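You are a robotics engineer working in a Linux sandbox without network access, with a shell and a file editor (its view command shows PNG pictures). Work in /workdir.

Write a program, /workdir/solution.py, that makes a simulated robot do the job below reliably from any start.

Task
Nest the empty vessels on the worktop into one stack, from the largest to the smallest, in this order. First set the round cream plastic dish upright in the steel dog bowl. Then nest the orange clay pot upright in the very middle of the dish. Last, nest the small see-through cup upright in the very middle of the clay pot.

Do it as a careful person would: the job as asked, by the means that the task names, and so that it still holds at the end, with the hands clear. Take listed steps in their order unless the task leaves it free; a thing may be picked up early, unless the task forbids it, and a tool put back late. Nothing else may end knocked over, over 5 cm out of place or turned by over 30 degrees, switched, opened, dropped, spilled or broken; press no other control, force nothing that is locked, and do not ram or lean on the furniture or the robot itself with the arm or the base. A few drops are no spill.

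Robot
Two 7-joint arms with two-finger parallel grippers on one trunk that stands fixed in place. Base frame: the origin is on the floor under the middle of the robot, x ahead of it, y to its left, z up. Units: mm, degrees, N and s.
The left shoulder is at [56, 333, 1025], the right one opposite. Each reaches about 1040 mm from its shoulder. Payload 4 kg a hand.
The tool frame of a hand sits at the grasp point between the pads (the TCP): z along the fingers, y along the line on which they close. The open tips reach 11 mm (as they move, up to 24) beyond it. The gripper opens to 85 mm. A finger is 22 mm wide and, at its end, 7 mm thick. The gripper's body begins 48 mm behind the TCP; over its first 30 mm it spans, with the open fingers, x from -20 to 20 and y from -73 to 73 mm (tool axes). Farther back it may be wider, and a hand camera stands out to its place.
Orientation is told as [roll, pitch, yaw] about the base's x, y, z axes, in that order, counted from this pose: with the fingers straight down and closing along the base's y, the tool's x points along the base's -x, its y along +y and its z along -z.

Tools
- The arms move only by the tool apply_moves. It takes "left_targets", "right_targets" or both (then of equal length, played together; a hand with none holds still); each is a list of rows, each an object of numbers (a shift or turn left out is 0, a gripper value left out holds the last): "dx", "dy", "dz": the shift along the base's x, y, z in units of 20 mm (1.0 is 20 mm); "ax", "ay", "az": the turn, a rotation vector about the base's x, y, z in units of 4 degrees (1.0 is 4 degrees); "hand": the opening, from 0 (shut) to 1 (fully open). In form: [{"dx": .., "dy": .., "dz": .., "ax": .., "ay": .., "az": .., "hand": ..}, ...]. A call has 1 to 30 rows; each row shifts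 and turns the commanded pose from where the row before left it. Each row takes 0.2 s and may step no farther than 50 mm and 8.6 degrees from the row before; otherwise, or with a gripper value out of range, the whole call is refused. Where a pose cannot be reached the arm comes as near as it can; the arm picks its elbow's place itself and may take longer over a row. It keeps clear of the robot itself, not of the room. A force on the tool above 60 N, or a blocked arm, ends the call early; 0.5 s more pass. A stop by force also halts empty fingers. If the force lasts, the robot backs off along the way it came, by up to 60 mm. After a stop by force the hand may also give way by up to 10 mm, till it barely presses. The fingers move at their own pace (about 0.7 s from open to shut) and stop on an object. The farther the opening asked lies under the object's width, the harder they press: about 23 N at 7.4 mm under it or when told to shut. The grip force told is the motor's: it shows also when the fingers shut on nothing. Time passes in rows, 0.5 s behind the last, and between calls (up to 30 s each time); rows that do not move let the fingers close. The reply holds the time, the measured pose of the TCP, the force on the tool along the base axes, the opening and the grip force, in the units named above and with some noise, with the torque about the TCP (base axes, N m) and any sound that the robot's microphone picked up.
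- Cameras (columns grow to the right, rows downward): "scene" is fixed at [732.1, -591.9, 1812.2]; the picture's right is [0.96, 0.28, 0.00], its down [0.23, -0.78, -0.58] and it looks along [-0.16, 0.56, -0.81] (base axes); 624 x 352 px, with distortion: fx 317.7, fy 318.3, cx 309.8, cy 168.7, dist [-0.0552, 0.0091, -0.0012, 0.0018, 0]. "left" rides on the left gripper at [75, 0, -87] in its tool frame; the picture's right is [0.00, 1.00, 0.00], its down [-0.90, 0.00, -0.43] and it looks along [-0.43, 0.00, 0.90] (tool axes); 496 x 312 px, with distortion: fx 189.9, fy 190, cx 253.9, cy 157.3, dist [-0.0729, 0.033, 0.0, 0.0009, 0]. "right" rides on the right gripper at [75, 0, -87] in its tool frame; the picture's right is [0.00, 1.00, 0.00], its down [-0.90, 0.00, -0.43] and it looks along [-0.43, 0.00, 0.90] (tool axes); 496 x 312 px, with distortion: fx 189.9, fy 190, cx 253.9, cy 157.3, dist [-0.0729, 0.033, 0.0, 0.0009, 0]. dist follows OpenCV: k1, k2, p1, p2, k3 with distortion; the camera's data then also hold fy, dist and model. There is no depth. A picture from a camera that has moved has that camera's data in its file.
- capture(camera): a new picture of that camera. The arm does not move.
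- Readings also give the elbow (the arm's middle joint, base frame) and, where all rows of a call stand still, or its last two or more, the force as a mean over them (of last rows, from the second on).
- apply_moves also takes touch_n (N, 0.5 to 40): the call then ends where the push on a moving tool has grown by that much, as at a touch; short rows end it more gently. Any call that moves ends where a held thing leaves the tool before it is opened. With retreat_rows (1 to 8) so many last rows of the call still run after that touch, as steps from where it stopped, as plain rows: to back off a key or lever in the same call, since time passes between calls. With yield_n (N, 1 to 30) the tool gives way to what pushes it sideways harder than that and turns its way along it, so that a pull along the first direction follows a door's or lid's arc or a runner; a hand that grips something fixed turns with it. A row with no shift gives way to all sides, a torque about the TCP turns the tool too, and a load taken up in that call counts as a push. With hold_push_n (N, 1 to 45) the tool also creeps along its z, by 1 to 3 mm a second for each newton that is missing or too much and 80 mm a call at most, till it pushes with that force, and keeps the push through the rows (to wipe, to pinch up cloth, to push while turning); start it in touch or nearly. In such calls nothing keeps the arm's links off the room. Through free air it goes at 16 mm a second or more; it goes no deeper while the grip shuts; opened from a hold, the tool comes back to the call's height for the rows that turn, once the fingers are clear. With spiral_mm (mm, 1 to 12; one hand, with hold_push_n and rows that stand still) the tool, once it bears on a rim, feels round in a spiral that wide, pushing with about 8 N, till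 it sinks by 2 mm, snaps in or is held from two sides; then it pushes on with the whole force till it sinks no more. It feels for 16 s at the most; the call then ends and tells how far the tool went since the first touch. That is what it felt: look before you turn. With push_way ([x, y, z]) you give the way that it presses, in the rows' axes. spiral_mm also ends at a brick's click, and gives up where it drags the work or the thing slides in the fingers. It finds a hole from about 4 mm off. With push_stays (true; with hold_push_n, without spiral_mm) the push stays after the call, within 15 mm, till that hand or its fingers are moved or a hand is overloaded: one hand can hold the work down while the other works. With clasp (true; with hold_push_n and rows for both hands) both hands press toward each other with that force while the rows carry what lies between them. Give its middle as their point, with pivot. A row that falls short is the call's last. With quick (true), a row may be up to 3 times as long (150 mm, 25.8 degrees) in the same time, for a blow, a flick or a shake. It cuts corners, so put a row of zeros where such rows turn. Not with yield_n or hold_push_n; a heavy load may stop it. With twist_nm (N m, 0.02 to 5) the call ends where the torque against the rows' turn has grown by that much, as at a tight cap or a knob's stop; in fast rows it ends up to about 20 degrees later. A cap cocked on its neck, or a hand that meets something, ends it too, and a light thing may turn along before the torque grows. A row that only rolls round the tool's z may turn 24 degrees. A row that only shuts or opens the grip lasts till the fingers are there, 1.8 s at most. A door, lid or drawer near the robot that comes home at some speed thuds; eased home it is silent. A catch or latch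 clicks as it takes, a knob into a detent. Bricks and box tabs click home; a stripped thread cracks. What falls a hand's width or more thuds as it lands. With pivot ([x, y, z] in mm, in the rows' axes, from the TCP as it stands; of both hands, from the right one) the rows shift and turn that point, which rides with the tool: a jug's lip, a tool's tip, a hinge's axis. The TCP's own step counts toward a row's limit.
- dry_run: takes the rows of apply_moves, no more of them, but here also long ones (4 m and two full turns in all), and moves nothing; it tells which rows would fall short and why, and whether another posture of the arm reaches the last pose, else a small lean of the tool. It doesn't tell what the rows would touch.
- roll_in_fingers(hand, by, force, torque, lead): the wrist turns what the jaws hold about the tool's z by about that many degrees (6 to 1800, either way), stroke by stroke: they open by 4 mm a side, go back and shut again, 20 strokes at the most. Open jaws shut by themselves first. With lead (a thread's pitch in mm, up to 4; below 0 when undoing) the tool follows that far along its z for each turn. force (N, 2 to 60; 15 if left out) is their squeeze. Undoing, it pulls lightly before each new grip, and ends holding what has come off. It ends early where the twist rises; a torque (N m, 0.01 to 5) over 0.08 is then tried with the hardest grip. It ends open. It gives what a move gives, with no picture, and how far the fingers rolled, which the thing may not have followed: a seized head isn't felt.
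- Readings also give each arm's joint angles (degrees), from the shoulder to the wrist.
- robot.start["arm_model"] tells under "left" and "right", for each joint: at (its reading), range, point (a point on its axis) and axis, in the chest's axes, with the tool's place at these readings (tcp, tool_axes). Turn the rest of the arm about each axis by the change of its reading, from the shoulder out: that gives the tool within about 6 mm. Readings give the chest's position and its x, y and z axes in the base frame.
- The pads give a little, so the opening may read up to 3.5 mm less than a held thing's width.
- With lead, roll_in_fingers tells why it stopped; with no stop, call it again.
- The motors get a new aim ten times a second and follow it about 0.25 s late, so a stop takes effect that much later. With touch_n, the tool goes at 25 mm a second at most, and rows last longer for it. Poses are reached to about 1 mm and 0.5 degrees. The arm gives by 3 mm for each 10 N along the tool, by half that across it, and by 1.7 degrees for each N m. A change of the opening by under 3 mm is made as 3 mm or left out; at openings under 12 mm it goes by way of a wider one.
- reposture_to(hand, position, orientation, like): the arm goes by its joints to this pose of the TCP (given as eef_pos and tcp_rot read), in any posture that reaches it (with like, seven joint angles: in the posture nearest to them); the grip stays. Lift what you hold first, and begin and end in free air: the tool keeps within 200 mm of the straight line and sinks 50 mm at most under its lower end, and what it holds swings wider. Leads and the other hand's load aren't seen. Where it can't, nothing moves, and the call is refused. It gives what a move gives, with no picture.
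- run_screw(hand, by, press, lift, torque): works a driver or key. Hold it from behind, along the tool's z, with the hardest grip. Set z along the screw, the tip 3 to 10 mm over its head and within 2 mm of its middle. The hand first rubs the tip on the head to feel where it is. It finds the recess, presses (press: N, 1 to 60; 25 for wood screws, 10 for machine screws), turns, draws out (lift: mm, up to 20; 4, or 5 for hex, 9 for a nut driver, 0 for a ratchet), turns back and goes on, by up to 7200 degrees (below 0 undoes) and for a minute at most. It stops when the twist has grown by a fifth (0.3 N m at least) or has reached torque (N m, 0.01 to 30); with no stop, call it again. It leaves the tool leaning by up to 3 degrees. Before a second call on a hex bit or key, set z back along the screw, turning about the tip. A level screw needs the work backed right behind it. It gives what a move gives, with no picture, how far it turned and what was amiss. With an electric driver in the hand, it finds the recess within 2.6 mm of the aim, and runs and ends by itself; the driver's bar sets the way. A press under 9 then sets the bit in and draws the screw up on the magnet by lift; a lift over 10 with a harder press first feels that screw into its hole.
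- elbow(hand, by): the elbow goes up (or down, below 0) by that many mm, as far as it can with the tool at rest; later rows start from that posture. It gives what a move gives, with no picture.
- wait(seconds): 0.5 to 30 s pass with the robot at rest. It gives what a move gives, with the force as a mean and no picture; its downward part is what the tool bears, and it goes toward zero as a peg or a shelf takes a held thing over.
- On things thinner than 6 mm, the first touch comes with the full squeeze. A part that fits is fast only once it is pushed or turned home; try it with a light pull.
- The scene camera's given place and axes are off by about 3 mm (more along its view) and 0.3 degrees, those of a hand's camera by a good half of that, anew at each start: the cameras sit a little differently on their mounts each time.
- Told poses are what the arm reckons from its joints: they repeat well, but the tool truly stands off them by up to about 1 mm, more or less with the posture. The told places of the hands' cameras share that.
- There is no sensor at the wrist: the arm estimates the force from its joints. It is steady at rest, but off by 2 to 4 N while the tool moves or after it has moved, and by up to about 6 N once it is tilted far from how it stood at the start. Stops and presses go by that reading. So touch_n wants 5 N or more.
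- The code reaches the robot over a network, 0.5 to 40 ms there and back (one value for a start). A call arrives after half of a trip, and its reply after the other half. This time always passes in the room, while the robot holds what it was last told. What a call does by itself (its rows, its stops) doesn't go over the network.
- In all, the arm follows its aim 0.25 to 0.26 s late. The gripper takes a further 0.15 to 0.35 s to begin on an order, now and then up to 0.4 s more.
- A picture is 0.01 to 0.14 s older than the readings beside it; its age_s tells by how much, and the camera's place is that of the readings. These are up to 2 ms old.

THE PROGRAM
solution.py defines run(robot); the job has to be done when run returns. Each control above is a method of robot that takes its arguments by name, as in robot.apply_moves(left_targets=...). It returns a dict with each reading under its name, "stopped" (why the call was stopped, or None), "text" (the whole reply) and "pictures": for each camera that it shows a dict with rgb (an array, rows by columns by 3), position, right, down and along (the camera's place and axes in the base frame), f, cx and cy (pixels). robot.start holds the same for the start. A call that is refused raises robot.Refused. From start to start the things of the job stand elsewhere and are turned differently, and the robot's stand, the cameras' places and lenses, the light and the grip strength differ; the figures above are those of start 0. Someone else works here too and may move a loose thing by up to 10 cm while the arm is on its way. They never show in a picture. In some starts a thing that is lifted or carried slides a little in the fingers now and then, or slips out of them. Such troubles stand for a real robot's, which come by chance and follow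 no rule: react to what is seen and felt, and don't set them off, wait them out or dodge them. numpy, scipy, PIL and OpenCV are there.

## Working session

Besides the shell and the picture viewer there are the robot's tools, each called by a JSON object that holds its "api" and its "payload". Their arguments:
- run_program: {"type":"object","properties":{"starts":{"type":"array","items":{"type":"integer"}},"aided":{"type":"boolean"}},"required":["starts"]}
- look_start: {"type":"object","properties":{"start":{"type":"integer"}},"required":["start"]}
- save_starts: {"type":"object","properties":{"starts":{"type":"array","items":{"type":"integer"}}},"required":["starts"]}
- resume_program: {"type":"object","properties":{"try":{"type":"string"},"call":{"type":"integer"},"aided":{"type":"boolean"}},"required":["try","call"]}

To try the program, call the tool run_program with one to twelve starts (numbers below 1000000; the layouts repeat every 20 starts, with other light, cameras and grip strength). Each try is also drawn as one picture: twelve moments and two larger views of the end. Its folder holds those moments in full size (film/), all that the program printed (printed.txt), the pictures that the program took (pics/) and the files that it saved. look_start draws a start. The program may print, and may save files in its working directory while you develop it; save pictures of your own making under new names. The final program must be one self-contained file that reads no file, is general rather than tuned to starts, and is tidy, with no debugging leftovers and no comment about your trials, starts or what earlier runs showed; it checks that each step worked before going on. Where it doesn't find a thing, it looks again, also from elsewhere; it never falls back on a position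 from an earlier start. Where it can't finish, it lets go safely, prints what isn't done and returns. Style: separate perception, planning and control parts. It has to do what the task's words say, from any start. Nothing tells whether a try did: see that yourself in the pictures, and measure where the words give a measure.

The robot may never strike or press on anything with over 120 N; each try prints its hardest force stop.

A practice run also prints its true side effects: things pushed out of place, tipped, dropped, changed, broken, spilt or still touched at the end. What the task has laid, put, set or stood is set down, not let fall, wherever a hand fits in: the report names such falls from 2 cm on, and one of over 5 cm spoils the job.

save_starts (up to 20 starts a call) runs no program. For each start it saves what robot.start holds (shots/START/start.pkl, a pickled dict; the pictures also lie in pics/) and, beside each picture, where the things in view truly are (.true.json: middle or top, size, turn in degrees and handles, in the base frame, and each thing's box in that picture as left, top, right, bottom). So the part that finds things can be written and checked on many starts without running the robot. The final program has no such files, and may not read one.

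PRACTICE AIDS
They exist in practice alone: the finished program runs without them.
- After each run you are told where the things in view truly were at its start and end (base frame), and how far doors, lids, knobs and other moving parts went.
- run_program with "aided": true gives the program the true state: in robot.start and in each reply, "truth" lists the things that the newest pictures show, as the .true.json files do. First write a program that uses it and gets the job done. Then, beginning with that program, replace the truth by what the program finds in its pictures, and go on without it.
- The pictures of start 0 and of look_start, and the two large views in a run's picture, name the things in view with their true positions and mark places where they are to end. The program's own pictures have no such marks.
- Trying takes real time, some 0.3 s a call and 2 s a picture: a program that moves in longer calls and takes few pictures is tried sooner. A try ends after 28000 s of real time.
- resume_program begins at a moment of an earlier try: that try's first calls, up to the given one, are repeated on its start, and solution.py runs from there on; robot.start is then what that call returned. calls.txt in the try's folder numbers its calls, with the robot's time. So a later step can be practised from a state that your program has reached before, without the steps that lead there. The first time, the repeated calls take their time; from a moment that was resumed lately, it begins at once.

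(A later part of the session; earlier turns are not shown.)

```bash
cd /workdir && cat dev/parts/00_head.py dev/parts/10_geom.py dev/parts/15_room.py
```

```text
"""Nest the dish, the clay pot and the see-through cup in the dog bowl.

Parts: known shapes, geometry, perception, planning, control and the job itself.
Units are mm and degrees; places are in the robot's base frame.
"""
from dataclasses import dataclass, replace
from itertools import chain, islice, product

import cv2
import numpy as np
from scipy.spatial import cKDTree
from scipy.spatial.transform import Rotation

# ----------------------------------------------------------------------------------------------
# Known shapes
# ----------------------------------------------------------------------------------------------

WORKTOP_Z = 910.0
UP = np.array([0.0, 0.0, 1.0])


@dataclass(frozen=True)
class Vessel:
    """A round vessel with a straight, flaring wall. Its colours are the ranges of its brightness,
    redness and blueness, as logarithms relative to the worktop's. `lip` is the width of its rim,
    where that shows."""
    name: str
    foot_radius: float
    radius: float
    height: float
    colours: tuple
    lip: float = 0.0

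    @property
    def flare(self):
        return (self.radius - self.foot_radius) / self.height

    def radius_at(self, height):
        return self.foot_radius + self.flare * np.clip(height, 0, self.height)

    def middle(self, pose):
        return pose.at + pose.axis * self.height / 2


BOWL = Vessel("dog bowl", 70.0, 99.0, 55.0, ((-1.4, -0.1), (-0.09, 0.04), (-0.13, 0.14)), lip=7.0)
DISH = Vessel("dish", 47.5, 66.0, 49.0, ((-0.6, 0.4), (-0.08, 0.01), (-0.12, 0.07)), lip=3.0)
POT = Vessel("clay pot", 29.0, 45.0, 81.0, ((-1.8, -0.1), (0.28, 0.65), (-0.38, -0.12)), lip=4.0)
CUP = Vessel("cup", 23.5, 33.0, 58.0, ((-0.6, 0.3), (-0.17, -0.06), (0.10, 0.22)))
FLOOR_THICKNESS, WALL_THICKNESS = 4.0, 6.0
TIPPED = 10.0  # a vessel tilted by more than this is not standing
STACK = (BOWL, DISH, POT, CUP)

# The cluttered corner of the room, measured from the point of the worktop under the arch of the
# iron's cord. Where that point lies for the robot is found in the pictures.
CORD = (
    ((-97, -6, 10), (-102, -31, 10), (-135, -37, 5), (-168, -23, 6), (-189, 5, 8), (-183, 55, 8),
     (-156, 95, 8), (-118, 88, 14), (-93, 52, 42), (-73, 30, 62), (-51, -2, 88), (-28, -25, 110),
     (-17, -31, 132), (-5, -12, 155), (-2, 24, 151), (-17, 57, 132), (-54, 68, 79), (-69, 90, 58)),
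    ((-26, 48, 87), (-8, 39, 114), (2, 32, 146), (9, 60, 182), (2, 96, 170)),
    ((35, 30, 120), (48, -10, 150), (58, -33, 154), (56, -62, 147), (43, -62, 132), (31, -12, 138)),
)
CORD_RADIUS = 5.0
CLUTTER = (((-121, 26), 32, 32), ((123, 37), 46, 280), ((67, 135), 70, 300))  # middle, radius, height
FRONT_EDGE_X, BACK_WALL_X, SINK_Y, SIDE_WALL_Y = -397.0, 180.0, -643.0, 255.0

# The arm and the hand.
SHOULDER = {"left": np.array([60.0, 330.0, 1025.0]), "right": np.array([60.0, -330.0, 1025.0])}
UPPER_ARM, FOREARM, WRIST_TO_TCP = 420.8, 314.4, 309.5
FINGERS_DOWN = np.diag([-1.0, 1.0, -1.0])
FULL_OPENING = 85.0
CAMERA_IN_TOOL = np.array([75.0, 0.0, -87.0])


def tip_reach(opening):
    """How far the finger tips stand beyond the TCP; they swing on links 57 mm long."""
    return np.sqrt(57.15 ** 2 - (opening / 2 - 5) ** 2) - 32.85


def finger_hulls(opening):
    """The corners, in the tool frame, of convex bodies that cover the finger tips and their links."""
    y, tip = opening / 2, tip_reach(opening)
    finger = list(product((-12, 12), (y - 2, y + 10), (tip + 2, tip - 40)))
    outline = ((y - 2, tip - 39), (y + 25, tip - 39), (y / 2 + 58, -66), (0, -66))
    links = [(x, *corner) for x in (-15, 15) for corner in outline]
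    return [np.array(body) * [1, side, 1] for body in (finger, links) for side in (1, -1)]


def hand_balls(opening):
    """The hand and wrist as balls (x, y, z, radius) in the tool frame."""
    y, tip = opening / 2, tip_reach(opening)
    finger = [(x, y + 3, tip - z, 6) for x in (-6, 6) for z in (5, 14)]
    finger += [(x, y + 7, tip - 27, 10) for x in (-4, 4)]
    finger += [(0, y + 14, tip - 44, 16), (0, y / 2 + 34, -42, 16), (0, y / 6 + 48, -64, 16)]
    finger += [(x, y / 2 + 12, -50, 14) for x in (-8, 8)]
    balls = finger + [(x, -y, z, r) for x, y, z, r in finger]
    balls += [(0, y, -85, 34) for y in (-14, 14)]
    balls += [(0, 0, -z, 46) for z in (125, 170, 215, 260, 310)]
    balls += [(78, y, -94, 21) for y in (-8, 8)] + [(52, 0, -114, 18)]
    balls += [(-42, y, z, 17) for y, z in product((-12, 12), (-92, -116))]
    balls += [(64, y, -150, 26) for y in (-24, 24)]
    return np.array(balls, float)


# ----------------------------------------------------------------------------------------------
# Geometry
# ----------------------------------------------------------------------------------------------

def unit(vector):
    vector = np.asarray(vector, float)
    return vector / np.maximum(np.linalg.norm(vector, axis=-1, keepdims=True), 1e-9)


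def heading(azimuth):
    """The level unit vector at this azimuth."""
    angle = np.radians(azimuth)
    return np.stack([np.cos(angle), np.sin(angle), np.zeros_like(angle)], axis=-1)


def azimuth_of(vector):
    return np.degrees(np.arctan2(vector[1], vector[0]))


def rotation(vector):
    """The matrix of a rotation vector in degrees."""
    return Rotation.from_rotvec(vector, degrees=True).as_matrix()


def turn_between(first, second):
    """The rotation vector that takes one orientation to the other."""
    return Rotation.from_matrix(second @ first.T).as_rotvec(degrees=True)


def apart(first, second):
    """The distance between two places, seen from above."""
    return float(np.linalg.norm(np.asarray(first)[:2] - np.asarray(second)[:2]))


def on_worktop(place):
    return np.array([place[0], place[1], WORKTOP_Z])


@dataclass(frozen=True)
class Pose:
    """A frame: a tool's, or a vessel's with its origin under the foot and z along its axis."""
    at: np.ndarray
    axes: np.ndarray

    @staticmethod
    def upright(at):
        return Pose(np.asarray(at, float), np.eye(3))

    @property
    def axis(self):
        return self.axes[:, 2]

    @property
    def tilt(self):
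        return float(np.degrees(np.arccos(np.clip(self.axis[2], -1, 1))))

    def __matmul__(self, other):
        return Pose(self.at + self.axes @ other.at, self.axes @ other.axes)

    def inverse(self):
        return Pose(-self.axes.T @ self.at, self.axes.T)

    def points(self, local):
        return self.at + local @ self.axes.T

    def shifted(self, by):
        return Pose(self.at + by, self.axes)

    def backed(self, distance):
        """The same pose, drawn back along its own z."""
        return self.shifted(-distance * self.axis)

    def turned(self, vector):
        return Pose(self.at, rotation(vector) @ self.axes)

    def levelled(self):
        """The same pose after the least turn that sets its z upright."""
        return self.turned(unit(np.cross(self.axis, UP)) * self.tilt)


def leaning(azimuth, lean, roll=180.0):
    """Tool axes whose fingers point down and by `lean` toward `azimuth`. With a roll of 180 the
    camera rides on the side that they point to."""
    return Rotation.from_euler("ZYZ", [azimuth, -lean, roll], degrees=True).as_matrix() @ FINGERS_DOWN


def between(poses, step, turn):
    """The way through these poses, cut into steps of at most `step` mm and `turn` degrees."""
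    way = [poses[0]]
    for start, end in zip(poses, poses[1:]):
        shift, vector = end.at - start.at, turn_between(start.axes, end.axes)
        count = int(max(1, np.ceil(np.linalg.norm(shift) / step), np.ceil(np.linalg.norm(vector) / turn)))
        parts = np.arange(1, count + 1) / count
        way += [Pose(start.at + part * shift, axes @ start.axes)
                for part, axes in zip(parts, rotation(parts[:, None] * vector))]
    return way


def circle(radius, height, count):
    return heading(np.arange(count) * 360 / count) * radius + UP * height


def cord_pieces(length):
    """The starts and ends of short pieces of the cord, measured from the corner."""
    strands = [between([Pose.upright(point) for point in strand], length, 1) for strand in CORD]
    return np.array([(start.at, end.at) for strand in strands for start, end in zip(strand, strand[1:])])


CORD_TREE = cKDTree(cord_pieces(6.0).reshape(-1, 3))


def arrays(poses):
    return np.array([pose.at for pose in poses]), np.array([pose.axes for pose in poses])


def alike(axes, places):
    """The same axes for each of these places."""
    return np.broadcast_to(axes, places.shape + (3,))


def places_around(middle, radius, step):
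    """A level grid of places within a radius."""
    line = np.arange(-(radius // step), radius // step + 1) * step
    offsets = np.array(list(product(line, line, [0.0])))
    return middle + offsets[np.linalg.norm(offsets, axis=1) <= radius]


def vessel_balls(vessel):
    """A vessel's outside as balls (x, y, z, radius) in its own frame."""
    count = int(vessel.radius / 2.5)
    points = np.vstack([circle(vessel.radius_at(height) - 4, height, count)
                        for height in np.linspace(4, vessel.height - 4, 4)])
    return np.column_stack([points, np.full(len(points), 4.0)])


def distance_to_vessel(vessel, local):
    """The distance from points in a vessel's frame to its wall or floor."""
    half = WALL_THICKNESS / 2
    heel = np.array([vessel.foot_radius - half, half])
    wall = np.array([vessel.radius - half, vessel.height - half]) - heel
    flat = np.stack([np.hypot(local[..., 0], local[..., 1]), local[..., 2]], -1) - heel
    to_wall = np.linalg.norm(flat - np.clip(flat @ wall / (wall @ wall), 0, 1)[..., None] * wall, axis=-1)
    return np.minimum(to_wall, np.hypot(np.maximum(flat[..., 0], 0), flat[..., 1])) - half


class Room:
    """Where the corner's clutter and the vessels are believed to be."""

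    def __init__(self, corner):
        self.corner = corner
        self.vessels = {}

    def with_vessel_at(self, vessel, place):
        """A copy of the room in which one vessel stands elsewhere."""
        room = Room(self.corner)
        room.vessels = {**self.vessels, vessel: Pose.upright(place)}
        return room

    def besides(self, vessel):
        return {other: pose for other, pose in self.vessels.items() if other is not vessel}

    def floor_of(self, vessel):
        return self.vessels[vessel].at + FLOOR_THICKNESS * UP

    def is_in_bowl(self, vessel):
        return apart(vessel.middle(self.vessels[vessel]), self.vessels[BOWL].at) < BOWL.radius

    def stack_top(self, without):
        """The height of the highest rim of the bowl and of what is in it, but for one vessel."""
        return max(pose.at[2] + vessel.height for vessel, pose in self.besides(without).items()
                   if self.is_in_bowl(vessel))

    def clutter_gap(self, points):
        """How far points are from the walls and from the things in the corner."""
        local = points - self.corner
        x, y, z = np.moveaxis(local, -1, 0)
        cord = np.minimum(CORD_TREE.query(local, distance_upper_bound=90)[0], 90) - CORD_RADIUS
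        things = [np.maximum(np.hypot(x - mx, y - my) - radius, z - height) for (mx, my), radius, height in CLUTTER]
        return np.min([BACK_WALL_X - x, SIDE_WALL_Y - y, cord, *things], axis=0)

    def has_room_for(self, vessel, places):
        """Whether the clutter and the bowl leave room for a vessel at these places of the worktop."""
        clear = self.clutter_gap(places + 20 * UP) > 0.85 * vessel.radius
        if vessel is BOWL:
            return clear
        return clear & (np.linalg.norm(places - self.vessels[BOWL].at, axis=-1) > BOWL.foot_radius + vessel.foot_radius)

    def gap(self, at, axes, balls, without, worktop=True):
        """For each pose (arrays), the least gap between balls that ride with it and all but one vessel."""
        points = at[..., None, :] + balls[:, :3] @ np.swapaxes(axes, -1, -2)
        gaps = [self.clutter_gap(points)] + ([points[..., 2] - WORKTOP_Z + 6] if worktop else [])
        gaps += [distance_to_vessel(vessel, (points - pose.at) @ pose.axes)
                 for vessel, pose in self.besides(without).items()]
        return (np.min(gaps, axis=0) - balls[:, 3]).min(axis=-1)

    def vessel_gap(self, vessel, at, axes):
        return self.gap(at, axes, vessel_balls(vessel), vessel, worktop=False)

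    def lifting_gaps(self, vessel, places):
        """The gaps round a vessel that stands at these places, as it is lifted straight up."""
        at = places[..., None, :] + np.arange(0, 81, 20)[:, None] * UP
        return self.vessel_gap(vessel, at, alike(np.eye(3), at))

    def inland(self, places):
        """How far places are from the worktop's front edge and from the sink."""
        local = places - self.corner
        return np.minimum(local[..., 0] - FRONT_EDGE_X, local[..., 1] - SINK_Y)

    def worktop(self, step):
        """A grid of places all over the worktop."""
        along, across = np.arange(FRONT_EDGE_X, BACK_WALL_X, step), np.arange(SINK_Y, SIDE_WALL_Y, step)
        return self.corner + np.array(list(product(along, across, [0.0])))

    def free_places(self, vessel):
        """Places with room to set a vessel down and take it again, the nearest to it first."""
        places = self.worktop(30)
        places = places[self.inland(places) > vessel.radius + 35]
        places = places[self.lifting_gaps(vessel, places).min(axis=-1) > 35]
        return sorted(places, key=lambda place: apart(place, self.vessels[vessel].at))
```

```bash
cd /workdir && cat dev/parts/20_perception.py
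```

```text
# ----------------------------------------------------------------------------------------------
# Perception
# ----------------------------------------------------------------------------------------------

CHANNEL_WEIGHTS = np.array([1.0, 3.0, 3.0], np.float32)
COLOUR_LEEWAY = np.array([0.3, 0.04, 0.04], np.float32)
WHITENESS = np.array([1.0, -1.0, 2.0], np.float32)
RIM_PIECES = 28
FAINT_EDGE = 0.17                      # a step in colour that counts as half an edge
STILL_THERE = 0.3                      # the likeness that confirms a thing where it was believed,
LIKELY = 0.42                          # that finds it anew,
SURE = 0.5                             # and that ends the search for it
AHEAD = np.array(list(product(range(450, 850, 12), range(-350, 300, 12), [WORKTOP_Z])))


class View:
    """A picture with its camera. Its colours are taken relative to the worktop ahead of the robot.
    `fingers` holds the corners of convex bodies that block the sight."""

    def __init__(self, picture, fingers=()):
        self.eye = np.asarray(picture["position"], float)
        self.axes = np.column_stack([picture["right"], picture["down"], picture["along"]])
        self.focal = np.array([picture["f"], picture.get("fy", picture["f"])])
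        self.centre = np.array([picture["cx"], picture["cy"]])
        self.distortion = picture.get("dist", np.zeros(5))
        rgb = cv2.GaussianBlur(np.asarray(picture["rgb"], np.float32), (0, 0), 0.6)
        red, green, blue = np.moveaxis(np.log(rgb + 10), -1, 0)
        clear = np.ones(red.shape, np.float32)
        for corners in fingers:
            cv2.fillConvexPoly(clear, cv2.convexHull(self.project(corners).round().astype(np.int32)), 0)
        self.layers = np.dstack([(red + green + blue) / 3, red - green, blue - green, clear])
        colours, seen = self.sample(self.project(AHEAD))
        self.layers[..., :3] -= np.median(colours[seen] if seen.sum() > 30 else self.layers[clear > 0, :3], axis=0)

    def project(self, points):
        x, y, depth = np.moveaxis((points - self.eye) @ self.axes, -1, 0)
        depth = np.maximum(depth, np.hypot(x, y) / 3)
        x, y = x / depth, y / depth
        k1, k2, p1, p2, k3 = self.distortion
        square = x * x + y * y
        radial = 1 + square * (k1 + square * (k2 + square * k3)) + 2 * (p2 * x + p1 * y)
        return np.stack([x * radial + p2 * square, y * radial + p1 * square], -1) * self.focal + self.centre

    def sample(self, pixels):
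        """The colours at these pixels, and whether they lie in the picture and clear of the hand."""
        flat = pixels.reshape(-1, 2).astype(np.float32)
        rows = np.pad(flat, ((0, -len(flat) % 1024), (0, 0))).reshape(-1, 1024, 2)
        values = cv2.remap(self.layers, rows, None, cv2.INTER_LINEAR).reshape(-1, 4)[:len(flat)]
        values = values.reshape(pixels.shape[:-1] + (4,))
        return values[..., :3], values[..., 3] > 0.99

    def pixels_per_mm(self, points):
        return self.focal[0] / np.linalg.norm(points - self.eye, axis=-1)


def outline(vessel, at, axes, eye):
    """For each pose (arrays), the starts and ends of short pieces along a vessel's rim, sides and
    foot, and which of them are edges as seen from the eye. They run round it in one sense. The
    pieces along the inner edge of its rim follow last."""
    x, y, z = np.moveaxis((eye - at)[:, None] @ axes, -1, 0)
    facing = np.arccos(np.clip((vessel.foot_radius + vessel.flare * z) / np.hypot(x, y), -1, 1))
    rim_span = np.where(z > vessel.height, 2 * np.pi, -2 * facing)
    foot_span = np.where(z > 0, 2 * facing, 2 * facing - 2 * np.pi)
    bearing, starts, ends = np.arctan2(y, x), [], []

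    def trace(angles, heights, inset=0.0):
        angles, heights = np.broadcast_arrays(bearing + angles, heights)
        radii = vessel.radius_at(heights) - inset
        local = np.stack([radii * np.cos(angles), radii * np.sin(angles), heights], -1)
        corners = at[:, None] + local @ np.swapaxes(axes, -1, -2)
        starts.append(corners[:, :-1])
        ends.append(corners[:, 1:])

    rim = facing + rim_span * np.linspace(0, 1, RIM_PIECES + 1)
    trace(rim, vessel.height)
    trace(-facing, np.linspace(vessel.height, 0, 4))
    trace(-facing + foot_span * np.linspace(0, 1, 11), 0.0)
    trace(facing, np.linspace(0, vessel.height, 4))
    shows = (np.arange(sum(part.shape[1] for part in starts)) < RIM_PIECES) | (facing > 0)
    if vessel.lip:
        trace(rim, vessel.height, vessel.lip)
    return np.hstack(starts), np.hstack(ends), shows


def hidden_by(vessel, pose, points, eye):
    """Whether a vessel's wall stands between these points and the eye."""
    start = (points - pose.at) @ pose.axes
    ray = (eye - pose.at) @ pose.axes - start
    radius, growth = vessel.foot_radius + vessel.flare * start[..., 2], vessel.flare * ray[..., 2]
    a = ray[..., 0] ** 2 + ray[..., 1] ** 2 - growth ** 2
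    b = start[..., 0] * ray[..., 0] + start[..., 1] * ray[..., 1] - radius * growth
    c = start[..., 0] ** 2 + start[..., 1] ** 2 - radius ** 2
    hidden = np.zeros(a.shape, bool)
    with np.errstate(invalid="ignore", divide="ignore"):
        for sign in (-1, 1):
            part = (sign * np.sqrt(b * b - a * c) - b) / a
            height = start[..., 2] + part * ray[..., 2]
            hidden |= (part > 0) & (part < 1) & (height > 0) & (height < vessel.height)
    return hidden


def across_pieces(view, starts, ends, offsets):
    """The mean colours beside line pieces, at these offsets (pixels) to their right; whether all of
    them are seen; and the pieces' lengths in the picture."""
    first, last = view.project(starts).astype(np.float32), view.project(ends).astype(np.float32)
    lengths = np.linalg.norm(last - first, axis=-1)
    right = (last - first)[..., ::-1] * np.float32([-1, 1]) / (lengths[..., None] + 1e-6)
    beside = first + offsets[..., None].astype(np.float32) * right
    parts = (0.125, 0.375, 0.625, 0.875)
    samples = [view.sample(beside + part * (last - first)) for part in parts]
    colours = sum(values for values, _ in samples) / len(parts)
    return colours, np.all([clear for _, clear in samples], axis=(0, 1)), lengths


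def colour_fit(vessel, colours):
    low, high = np.array(vessel.colours, np.float32).T
    return np.exp(-0.5 * (((colours - np.clip(colours, low, high)) / COLOUR_LEEWAY) ** 2).sum(axis=-1))


def outline_match(view, vessel, at, axes, others, slack):
    """For each pose (arrays), how well the picture shows the vessel there: the share of its outline
    that is an edge with the vessel's colour inside, and the share of the outline that is in sight.
    An edge counts if it lies within about `slack` mm."""
    starts, ends, shows = outline(vessel, at, axes, view.eye)
    near = np.maximum(slack * view.pixels_per_mm(starts), 0.9)
    colours, seen, lengths = across_pieces(view, starts, ends, np.array([-near - 1.6, -near, near, near + 1.6]))
    for other, pose in others.items():
        seen &= ~hidden_by(other, pose, (starts + ends) / 2, view.eye)
    inner, step, outer = np.linalg.norm(np.diff(colours, axis=0) * CHANNEL_WEIGHTS, axis=-1)
    edge = step ** 2 / (step ** 2 + (inner ** 2 + outer ** 2) / 2 + FAINT_EDGE ** 2)
    fitting, count = colour_fit(vessel, colours[:3]), shows.shape[1]
    found = seen * edge * fitting[:2].max(axis=0)
    if vessel.lip:
        inner_edge = (found * fitting[2])[:, count:]
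        found[:, :RIM_PIECES] = 0.85 * (1 - (1 - found[:, :RIM_PIECES]) * (1 - inner_edge))
    weights = lengths[:, :count] * shows
    weights /= weights.sum(axis=1, keepdims=True) + 1e-6
    return (weights * found[:, :count]).sum(axis=1), (weights * seen[:, :count]).sum(axis=1)


def likeness(view, vessel, at, axes, others, slack):
    """How much the picture looks like the vessel at each of these poses, from 0 to about 0.8."""
    scores = []
    for first in range(0, len(at), 2000):
        match, sight = outline_match(view, vessel, at[first:first + 2000], axes[first:first + 2000], others, slack)
        scores.append(match / np.maximum(sight, 0.3 + 0.25 * sight))
    return np.concatenate(scores)


def share_in_sight(view, vessel, pose, others):
    return float(outline_match(view, vessel, pose.at[None], pose.axes[None], others, 1.0)[1][0])


@dataclass(frozen=True)
class Fit:
    likeness: float
    pose: Pose = None


def best(fits):
    return max(fits, key=lambda fit: fit.likeness, default=Fit(0.0))


# The ways in which a pose may be varied: shifts and turns, one to a row.
SLIDING = np.eye(6)[[0, 1]]
ROLLING = np.eye(6)[[0, 1, 5]]
TUMBLING = np.eye(6)


def refine(view, vessel, pose, others, freedoms):
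    """The pose nearby that fits the picture best. It turns about the rim's middle."""
    grid = np.array(list(product((0, -1, 1), repeat=len(freedoms)))) @ freedoms
    for step in (3.0, 1.5, 0.7, 0.3):
        for _ in range(5):
            axes = rotation(step * grid[:, 3:]) @ pose.axes
            at = pose.at + step * grid[:, :3] + vessel.height * (pose.axis - axes[..., 2])
            scores = likeness(view, vessel, at, axes, others, step)
            k = scores.argmax()
            pose = Pose(at[k], axes[k])
            if k == 0:
                break
    return Fit(float(scores[k]), pose)


def search(view, vessel, at, axes, others, slack, freedoms=SLIDING):
    """The best fit that the most likely of these poses (arrays) lead to."""
    if len(at) == 0:
        return Fit(0.0)
    scores, rims, fits = likeness(view, vessel, at, axes, others, slack), at + vessel.height * axes[..., 2], []
    for _ in range(4):
        k = scores.argmax()
        fits.append(refine(view, vessel, Pose(at[k], axes[k]), others, freedoms))
        scores[np.linalg.norm(at - at[k], axis=1) + np.linalg.norm(rims - rims[k], axis=1) < 5 * slack] = 0
    return best(fits)


def search_around(view, vessel, pose, others, radius):
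    """The best fit within a radius of a pose, at its height and tilt."""
    places = places_around(pose.at, radius, 4)
    freedoms = SLIDING if pose.tilt < TIPPED else ROLLING
    return search(view, vessel, places, alike(pose.axes, places), others, 2.5, freedoms)


def track(view, room, vessel):
    """The vessel's fit near where it was believed, or as far off as someone may have moved it."""
    pose, others = room.vessels[vessel], room.besides(vessel)
    near = search_around(view, vessel, pose, others, 24)
    if near.likeness > SURE or (vessel is not BOWL and room.is_in_bowl(vessel)):
        return near
    far = search_around(view, vessel, pose, others, 130)
    moved = far.likeness > max(LIKELY, near.likeness + 0.15) and room.has_room_for(vessel, far.pose.at)
    return far if moved else near


def track_held(view, room, vessel):
    """The fit of a vessel that the hand holds and that may have slid down a little."""
    pose, others = room.vessels[vessel], room.besides(vessel)
    fits = [search_around(view, vessel, pose.shifted(-slide * UP), others, 12) for slide in (0, 6, 12)]
    return best(replace(fit, likeness=fit.likeness - 0.1 * k) for k, fit in enumerate(fits))


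def open_places(room, vessel, step):
    places = room.worktop(step)
    return places[room.has_room_for(vessel, places)]


def find_standing(view, room, vessel):
    places = open_places(room, vessel, 7)
    return search(view, vessel, places, alike(np.eye(3), places), room.besides(vessel), 4.0)


def find_tipped(view, room, vessel, middles, tilts, freedoms):
    """The best fit of a vessel with its middle at one of these points and with one of these tilts."""
    colours, seen = view.sample(view.project(middles))
    middles = middles[seen & (colour_fit(vessel, colours) > 0.3)]
    turns = Rotation.from_euler("ZY", list(product(range(0, 360, 15), tilts)), degrees=True).as_matrix()
    at = middles[:, None] - turns[..., 2] * vessel.height / 2
    axes = np.broadcast_to(turns, at.shape + (3,))
    return search(view, vessel, at.reshape(-1, 3), axes.reshape(-1, 3, 3), room.besides(vessel), 4.0, freedoms)


def find_lying(view, room, vessel):
    slope = np.arctan(vessel.flare)
    middles = open_places(room, vessel, 8) + UP * vessel.radius_at(vessel.height / 2) * np.cos(slope)
    return find_tipped(view, room, vessel, middles, [90 - np.degrees(slope)], ROLLING)


def find_askew_in_bowl(view, room, vessel):
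    levels = [places_around(room.vessels[BOWL].at + height * UP, 80, 9) for height in range(35, 101, 13)]
    return find_tipped(view, room, vessel, np.vstack(levels), range(15, 106, 15), TUMBLING)


def find_on_worktop(view, room, vessel):
    standing = find_standing(view, room, vessel)
    if standing.likeness > SURE or vessel.height < 1.5 * vessel.radius:
        return standing
    return best([standing, find_lying(view, room, vessel)])


def find_nested(view, room, vessel, below):
    """The best fit of a vessel that stands on the floor of another."""
    return search_around(view, vessel, Pose.upright(room.floor_of(below)), room.besides(vessel), 20)


def cord_likeness(view, corners, slack):
    """For each place of the corner, how much of the cord shows as a white line where it would run."""
    starts, ends = np.moveaxis(corners[:, None, None] + cord_pieces(24.0), 2, 0)
    scale = view.pixels_per_mm(starts)
    beside, core = (CORD_RADIUS + slack) * scale + 1, 0.4 * CORD_RADIUS * scale
    colours, seen, _ = across_pieces(view, starts, ends, np.array([-beside, -core, core, beside]))
    whiteness = colours @ WHITENESS
    ridge = np.tanh((whiteness[1:3].mean(axis=0) - whiteness[[0, 3]]) / 0.25)
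    return ((ridge.min(axis=0) + ridge.mean(axis=0)) / 2 * seen).mean(axis=1)


def find_corner(view, middle, radius):
    """Where the corner lies, within a radius of a place; None if the cord does not show."""
    for reach, step in ((radius, 6), (9, 3), (3, 1)):
        corners = places_around(middle, reach, step)
        scores = cord_likeness(view, corners, min(step, 4))
        middle = corners[scores.argmax()]
    return middle if scores.max() > LIKELY else None
```

```bash
cd /workdir && cat dev/parts/30_plan.py dev/parts/40_control.py
```

```text
# ----------------------------------------------------------------------------------------------
# Planning
# ----------------------------------------------------------------------------------------------

LEAST_GAP = 5.0          # no plan comes nearer than this to anything
EASY_GAP = 22.0          # plans that keep this much room count as equally safe
APPROACH = 45.0          # the last two stretches into a grasp, along the fingers, are this long
LIFT = 24.0              # vessels are carried this high over the worktop
HOVER = 16.0             # room between a carried vessel's foot and the rims below it
LOW = 15.0               # the last look before setting down is taken from this height


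def other_hand(hand):
    return "left" if hand == "right" else "right"


def parking(hand):
    """Where a hand waits: off the worktop and out of the scene camera's way."""
    azimuth, distance, height = (8, 280, 1280) if hand == "left" else (-62, 340, 1170)
    return Pose(SHOULDER[hand] * [1, 1, 0] + distance * heading(azimuth) + height * UP, leaning(azimuth, 8))


def gate(hand, tool):
    """A pose in free air, high and toward the shoulder, from which a straight way leads to `tool`."""
    wrist = tool.backed(WRIST_TO_TCP).at - SHOULDER[hand]
    level = np.hypot(wrist[0], wrist[1])
    inward = -unit(wrist * [1, 1, 0]) * max(level - 430, 0)
    return tool.shifted(inward + UP * max(WORKTOP_Z + 230 - tool.at[2], 0))


def postures(hand, at, axes):
    """The elbow-up joint angles for tool poses (arrays), and a strain for each: 0 where the pose is
    comfortable, growing toward the joints' ends and the parked hand, infinite out of reach."""
    wrist_at = at - WRIST_TO_TCP * axes[..., 2]
    reach = wrist_at - SHOULDER[hand]
    span, level = np.linalg.norm(reach, axis=-1), np.hypot(reach[..., 0], reach[..., 1])
    swing = np.arctan2(reach[..., 1], reach[..., 0])
    bend = np.arccos(np.clip((span ** 2 - UPPER_ARM ** 2 - FOREARM ** 2) / (2 * UPPER_ARM * FOREARM), -1, 1))
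    pitch = np.arctan2(level, reach[..., 2]) - np.arctan2(FOREARM * np.sin(bend), UPPER_ARM + FOREARM * np.cos(bend))
    forearm = Rotation.from_euler("ZY", np.stack([swing, pitch + bend], -1).reshape(-1, 2)).as_matrix()
    wrist = np.swapaxes(forearm.reshape(axes.shape), -1, -2) @ axes * [-1, -1, 1]
    twist = np.arctan2(wrist[..., 1, 2], wrist[..., 0, 2])
    flex = np.arccos(np.clip(wrist[..., 2, 2], -1, 1))
    roll = np.arctan2(wrist[..., 2, 1], -wrist[..., 2, 0])
    side = 1 if hand == "left" else -1
    joints = np.degrees(np.stack([-side * swing, pitch, 0 * swing, bend, side * twist, flex, side * roll], -1))
    parked = parking(other_hand(hand)).at
    to_parked = np.minimum(*(np.linalg.norm((point - parked)[..., :2], axis=-1) for point in (at, wrist_at)))
    strain = np.maximum((300 - to_parked) / 110, 0)
    for joint, easy, end in ((1, 12, -12), (3, 42, 16), (3, 120, 138), (5, 30, 12), (5, 100, 112)):
        strain = np.maximum(strain, (joints[..., joint] - easy) / (end - easy))
    for joint, easy, end in ((4, 70, 140), (6, 115, 160)):
        strain = np.maximum(strain, (np.abs(joints[..., joint]) - easy) / (end - easy))
    return joints, np.where(strain < 1, strain, np.inf)


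def strain_along(hand, way):
    """The worst strain on a way of close poses; infinite if a joint would have to jump."""
    joints, strain = postures(hand, *arrays(way))
    return strain.max() if np.abs(np.diff(joints, axis=0)).max(initial=0) < 90 else np.inf


def crowding(gap):
    """A cost that is 0 with ample room, 1 at the least gap allowed and infinite below it."""
    return np.where(gap < LEAST_GAP, np.inf, np.maximum(EASY_GAP - gap, 0) / (EASY_GAP - LEAST_GAP))


def entry_ways(at, axes):
    """The straight ways into tool poses (arrays), with the steps along the first axis."""
    steps = np.array([at - back * axes[..., 2] for back in np.linspace(0, 2 * APPROACH, 7)])
    return steps, alike(axes, steps)


def entry_gap(room, vessel, at, axes, opening):
    return room.gap(*entry_ways(at, axes), hand_balls(opening), vessel).min(axis=0)


def plan_look(room, target, distance, slant=0):
    """A hand and its pose from which the camera looks down on a point, as near to `slant` degrees
    from the upright as may be; None if neither gets there."""
    ray = rotation([0, -10, 0]) @ UP
    options = []
    for hand, azimuth, lean in product(SHOULDER, range(0, 360, 15), (0, 12, 24, 36)):
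        axes = leaning(azimuth, lean + 10)
        tool = Pose(target - axes @ (distance * ray + CAMERA_IN_TOOL), axes)
        cost = strain_along(hand, [gate(hand, tool), tool]) ** 2 + (abs(lean - slant) / 12) ** 2
        if np.isfinite(cost):
            options.append((cost + crowding(room.gap(tool.at, axes, hand_balls(FULL_OPENING), None) - 25), hand, tool))
    cost, hand, tool = min(options, key=lambda option: option[0], default=(np.inf, None, None))
    return (hand, tool) if np.isfinite(cost) else None


@dataclass(frozen=True)
class Grasp:
    """A way to hold a vessel: the tool in the vessel's frame, the openings to come with, to hold with
    and to let go with, the widths that a good hold reads, and how much it is disliked."""
    tool: Pose
    loose: float
    tight: float
    release: float
    widths: tuple
    cost: float


def rim_pinches(vessel, slope, depth, slants):
    """One finger inside and one outside the wall, with the pads flat on it."""
    grasps = []
    for azimuth, slant, flip in product(range(0, 360, 12), slants, (1, -1)):
        out, along = heading(azimuth), heading(azimuth + 90)
        normal = rotation(slope * along) @ out
        down = np.cross(along, normal)
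        fingers = rotation(slant * normal) @ down
        tips = out * (vessel.radius - WALL_THICKNESS / 2) + UP * vessel.height + down * depth / 2
        tips += fingers * depth / 2 / np.cos(np.radians(slant))
        axes = np.column_stack([np.cross(flip * normal, fingers), flip * normal, fingers])
        tool = Pose(tips, axes).backed(tip_reach(WALL_THICKNESS))
        camera_below = max(0.0, -axes[2, 0])
        grasps.append(Grasp(tool, 26.0, 0.0, 14.0, (2.0, 14.0), (slant / 36) ** 2 + 3 * camera_below))
    return grasps


def inside_grips(vessel, leans):
    """Both finger tips spread against the inside of the wall, so that nothing stands out round it."""
    grasps, depth, width = [], 16.0, 29.0
    for azimuth, lean in product(range(0, 360, 12), leans):
        tool = Pose(UP * (vessel.height - depth), leaning(azimuth, lean)).backed(tip_reach(width))
        grasps.append(Grasp(tool, 13.0, width + 9, 13.0, (width - 4, width + 12), (lean / 20) ** 2))
    return grasps


def grasps_for(vessel, tipped, in_stack):
    slants = range(-48, 49, 12) if tipped else range(-36, 37, 12)
    if vessel is not CUP:
        return rim_pinches(DISH, 20, 16, slants) if vessel is DISH else rim_pinches(POT, 0, 16, slants)
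    return inside_grips(CUP, range(0, 19 if in_stack else 37, 6)) + (rim_pinches(CUP, 8, 14, slants) if tipped else [])


@dataclass(frozen=True)
class Transfer:
    """Taking a vessel with one hand, turning it by `turn` about the upright on its way and setting it
    down at `rest`, which may be on the floor of the vessel `below`."""
    vessel: Vessel
    hand: str
    grasp: Grasp
    turn: float
    rest: np.ndarray
    below: Vessel = None


def hover_over(room, vessel, place):
    """The point over a place of the vessel's foot from which it is free to go sideways."""
    if apart(place, room.vessels[BOWL].at) < BOWL.radius:
        return np.append(place[:2], max(room.stack_top(vessel) + HOVER, place[2] + LOW))
    return place + LIFT * UP


def carry_ways(vessel, start, goal):
    """Ways of a vessel from one pose to another, the lowest and straightest first. They keep the
    height of either end for as far from it as the bowl would be in the way."""
    ahead, vector = on_worktop(goal.at) - on_worktop(start.at), turn_between(start.axes, goal.axes)
    parts = np.linspace(0, 1, 2 + int(np.linalg.norm(ahead) / 16))[:, None]
    aside = np.sin(np.pi * parts) * np.cross(UP, unit(ahead))
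    for height, detour in product((0, 55, 90, 130), (0, 50, -50, 110, -110)):
        places = on_worktop(start.at) + parts * ahead + detour * aside + (LIFT + height) * UP
        for end in (start.at, goal.at):
            beyond = np.linalg.norm((places - end)[:, :2], axis=1) - BOWL.radius - vessel.radius - 10
            places[:, 2] = np.maximum(places[:, 2], end[2] - np.maximum(beyond, 0))
        way = [Pose(at, axes) for at, axes in zip(places, rotation(parts * vector) @ start.axes)]
        yield between([start] + way + [goal], 20, 7)


def plan_carry(room, transfer, hold, start, goal):
    """The tool's poses that carry a vessel clear of all else, or None. `hold` is the tool in the
    vessel's frame."""
    vessel, hand = transfer.vessel, hand_balls(transfer.grasp.widths[1])
    for way in carry_ways(vessel, start, goal):
        tools = [pose @ hold for pose in way]
        if room.inland(arrays(way)[0]).min() < min(*room.inland(np.array([start.at, goal.at])), 60) - 5:
            continue
        if np.isfinite(strain_along(transfer.hand, tools)):
            gaps = np.minimum(room.vessel_gap(vessel, *arrays(way)), room.gap(*arrays(tools), hand, vessel))
            if gaps.min() >= min(gaps[0], gaps[-1], HOVER) - 3:
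                return tools
    return None


def carry_ends(room, transfer):
    """The poses of the vessel after it is lifted and before it is lowered."""
    pose = room.vessels[transfer.vessel]
    start = Pose(hover_over(room, transfer.vessel, pose.at), pose.axes)
    goal = Pose(hover_over(room, transfer.vessel, transfer.rest), pose.levelled().axes).turned(transfer.turn * UP)
    return start, goal


def can_lift(room, vessel):
    pose = room.vessels[vessel]
    gaps = room.vessel_gap(vessel, *arrays([pose.shifted(height * UP) for height in range(0, 81, 20)]))
    return gaps.min() >= min(gaps[0], LEAST_GAP) - 3


def plan_transfer(room, vessel, rest, below=None):
    """The best way to take a vessel and set it down upright at `rest`, or None."""
    pose = room.vessels[vessel]
    grasps = grasps_for(vessel, pose.tilt > TIPPED, below is not None or room.is_in_bowl(vessel))
    at, axes = arrays([pose @ grasp.tool for grasp in grasps])
    costs = np.array([grasp.cost for grasp in grasps])
    costs += 2 * crowding(entry_gap(room, vessel, at, axes, max(grasp.loose for grasp in grasps)))
    turns = np.arange(-180, 180, 15) if apart(pose.at, rest) > 20 or pose.tilt > TIPPED else np.zeros(1)
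    spins = (rotation(turns[:, None] * UP) @ pose.levelled().axes @ pose.axes.T)[:, None]
    offsets, spun = (spins @ (at - pose.at)[..., None])[..., 0], spins @ axes
    stops = np.array([rest + offsets, hover_over(room, vessel, rest) + 12 * UP + offsets])
    options = []
    for hand in SHOULDER:
        take = postures(hand, *entry_ways(at, axes))[1].max(axis=0)
        put = postures(hand, stops, alike(spun, stops))[1].max(axis=0)
        total = costs + take ** 2 + 1.5 * put ** 2 + np.abs(turns)[:, None] / 200
        options += [(total[i, k], hand, k, i) for i, k in zip(*np.nonzero(np.isfinite(total)))]
    for _, hand, k, i in sorted(options)[:400:8]:
        transfer = Transfer(vessel, hand, grasps[k], float(turns[i]), rest, below)
        leaves = below or entry_gap(room, vessel, rest + offsets[i, k], spun[i, k], grasps[k].release) > LEAST_GAP
        if leaves and plan_carry(room, transfer, grasps[k].tool, *carry_ends(room, transfer)):
            return transfer
    return None


def plan_nesting(room, vessel, below):
    return plan_transfer(room, vessel, room.floor_of(below), below)


def plan_setting_aside(room, vessel, wanted=lambda place: True):
    """A transfer to the nearest free place that is `wanted`, or None."""
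    if can_lift(room, vessel):
        for place in islice(filter(wanted, room.free_places(vessel)[::2]), 12):
            transfer = plan_transfer(room, vessel, place)
            if transfer:
                return transfer
    return None


def hooks(vessel):
    """Tool poses, in the vessel's frame, whose shut fingers just touch the inside of its wall at +x."""
    found, balls, radii = [], hand_balls(0)[:20], np.arange(20.0, vessel.radius)
    for azimuth, lean, roll in product(range(120, 241, 20), (15, 25, 35, 45), range(0, 360, 30)):
        tool = Pose(UP * (vessel.height - 17), leaning(azimuth, lean, roll)).backed(tip_reach(0))
        points = tool.points(balls[:, :3]) + radii[:, None, None] * heading(0)
        gaps = (distance_to_vessel(vessel, points) - balls[:, 3]).min(axis=1)
        found.append(tool.shifted(radii[np.argmax(gaps < 0)] * heading(0)))
    return found


@dataclass(frozen=True)
class Drag:
    """Drawing a vessel over the worktop by `shift` with shut fingers in it. They go in and come out
    at `entry`, in the vessel's frame, which is short of its wall by the play."""
    vessel: Vessel
    hand: str
    entry: Pose
    shift: np.ndarray

    PLAY = 9.0


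def plan_drag(room, vessel):
    """The best way to draw a standing vessel out to where it can be lifted, or None."""
    pose, lengths, goals = room.vessels[vessel], np.arange(0.0, 171, 10), []
    for azimuth in range(0, 360, 6):
        places = pose.at + lengths[:, None] * heading(azimuth)
        gaps = room.lifting_gaps(vessel, places)
        passable = np.minimum.accumulate(gaps[:, 0]) >= min(gaps[0, 0], LEAST_GAP) - 2
        passable &= (room.inland(places) > vessel.radius + 20) & (lengths > 20)
        costs = np.where(passable, 3 * crowding(gaps.min(axis=1)) + lengths / 200, np.inf)
        if np.isfinite(costs.min()):
            goals.append((costs.min(), azimuth, lengths[costs.argmin()]))
    offsets, axes = arrays(hooks(vessel))
    drag, least = None, np.inf
    for cost, azimuth, length in sorted(goals)[:12]:
        spin, out = rotation(azimuth * UP), heading(azimuth)
        entries, spun = pose.at + offsets @ spin.T - Drag.PLAY * out, spin @ axes
        pull = [entries + along * out for along in np.linspace(0, length + Drag.PLAY, 6)]
        stops = np.vstack([entry_ways(entries, spun)[0], pull, entry_ways(entries + length * out, spun)[0]])
        tight = crowding(room.gap(stops, alike(spun, stops), hand_balls(0), vessel).min(axis=0))
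        for hand in SHOULDER:
            strain = postures(hand, stops, alike(spun, stops))[1].max(axis=0)
            total = cost + 3 * tight + strain ** 2 + 2 * (1 + spun[:, 2, 2])
            k = total.argmin()
            if total[k] < least:
                drag, least = Drag(vessel, hand, pose.inverse() @ Pose(entries[k], spun[k]), length * out), total[k]
    return drag


def plan_step(room, vessel, below):
    """The next step toward nesting a vessel: the nesting itself, or else what makes way for it."""
    pose = room.vessels[vessel]
    standing = pose.tilt < TIPPED

    def handy(place):
        return (not standing or apart(place, pose.at) > 50) and plan_nesting(
            room.with_vessel_at(vessel, place), vessel, below)

    step = standing and can_lift(room, vessel) and plan_nesting(room, vessel, below)
    step = step or plan_setting_aside(room, vessel, handy)
    step = step or (standing and not room.is_in_bowl(vessel) and plan_drag(room, vessel))
    later = STACK[STACK.index(vessel) + 1:]
    for neighbour in sorted(later, key=lambda other: apart(room.vessels[other].at, pose.at)):
        if not step and apart(room.vessels[neighbour].at, pose.at) < 300:
            step = plan_setting_aside(room, neighbour, lambda place: apart(place, pose.at) > 300)
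    return step or None


# ----------------------------------------------------------------------------------------------
# Control
# ----------------------------------------------------------------------------------------------

class Setback(Exception):
    """A step did not go as planned; the job looks again and plans anew."""


class Arms:
    """Moves the hands and keeps their newest readings."""

    def __init__(self, robot):
        self.robot = robot
        self.readings = robot.start

    def pose(self, hand):
        turn = Rotation.from_euler("xyz", self.readings[hand + "_tcp_rot"], degrees=True)
        return Pose(np.array(self.readings[hand + "_eef_pos"], float), turn.as_matrix() @ FINGERS_DOWN)

    def width(self, hand):
        return float(self.readings[hand + "_width"])

    def view(self, camera):
        hulls = finger_hulls(self.width(camera)) if camera in SHOULDER else []
        picture = self.robot.capture(camera=camera)["pictures"][camera]
        return View(picture, [self.pose(camera).points(hull) for hull in hulls])

    def _play(self, hand, rows, **limits):
        self.readings = self.robot.apply_moves(**{hand + "_targets": rows}, **limits)
        return self.readings["stopped"]

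    def follow(self, hand, poses, step=30.0, touch=None):
        """Go straight from pose to pose. Returns why the move was stopped, or None."""
        way = between([self.pose(hand)] + list(poses), step, 7.0)
        rows = []
        for start, end in zip(way, way[1:]):
            values = np.append((end.at - start.at) / 20, turn_between(start.axes, end.axes) / 4)
            rows.append(dict(zip(("dx", "dy", "dz", "ax", "ay", "az"), map(float, values))))
        for first in range(0, len(rows), 30):
            stopped = self._play(hand, rows[first:first + 30], **({"touch_n": touch} if touch else {}))
            if stopped:
                return stopped
        return None

    def miss(self, hand, pose):
        """How far the tool is from a pose, with a degree counting as 2 mm."""
        now = self.pose(hand)
        return max(np.linalg.norm(now.at - pose.at), 2 * np.linalg.norm(turn_between(now.axes, pose.axes)))

    def move(self, hand, poses, step=30.0, touch=None, within=4.0):
        """Like follow, but it has to arrive."""
        stopped = self.follow(hand, poses, step, touch)
        for _ in range(2):
            if not stopped and self.miss(hand, poses[-1]) > within:
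                stopped = self.follow(hand, poses[-1:], step, touch)
        if stopped or self.miss(hand, poses[-1]) > within + 3:
            raise Setback(f"the {hand} hand did not arrive: {stopped or 'it fell short'}")

    def shift(self, hand, by, **manner):
        self.move(hand, [self.pose(hand).shifted(by)], **manner)

    def swing(self, hand, pose):
        """Go through free air into the elbow-up posture for a pose."""
        joints = postures(hand, pose.at, pose.axes)[0]
        angles = Rotation.from_matrix(pose.axes @ FINGERS_DOWN).as_euler("xyz", degrees=True)
        try:
            self.readings = self.robot.reposture_to(
                hand=hand, position=pose.at.tolist(), orientation=angles.tolist(), like=joints.tolist())
        except self.robot.Refused as refusal:
            raise Setback(f"the {hand} arm found no way: {refusal}") from refusal
        if self.readings["stopped"] or self.miss(hand, pose) > 10:
            raise Setback(f"the {hand} arm was held up: {self.readings['stopped']}")

    def rise(self, hand):
        """Go straight up and inward into free air."""
        way_out = gate(hand, self.pose(hand))
        if self.miss(hand, way_out) > 15:
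            self.follow(hand, [way_out])

    def park(self, hand):
        if self.miss(hand, parking(hand)) > 20:
            self.rise(hand)
            self.swing(hand, parking(hand))

    def come_over(self, hand, pose):
        """Park the other hand and bring this one to the gate of a pose."""
        self.park(other_hand(hand))
        self.rise(hand)
        self.swing(hand, gate(hand, pose))

    def set_opening(self, hand, opening):
        self._play(hand, [{"hand": opening / FULL_OPENING}] * 2)
```

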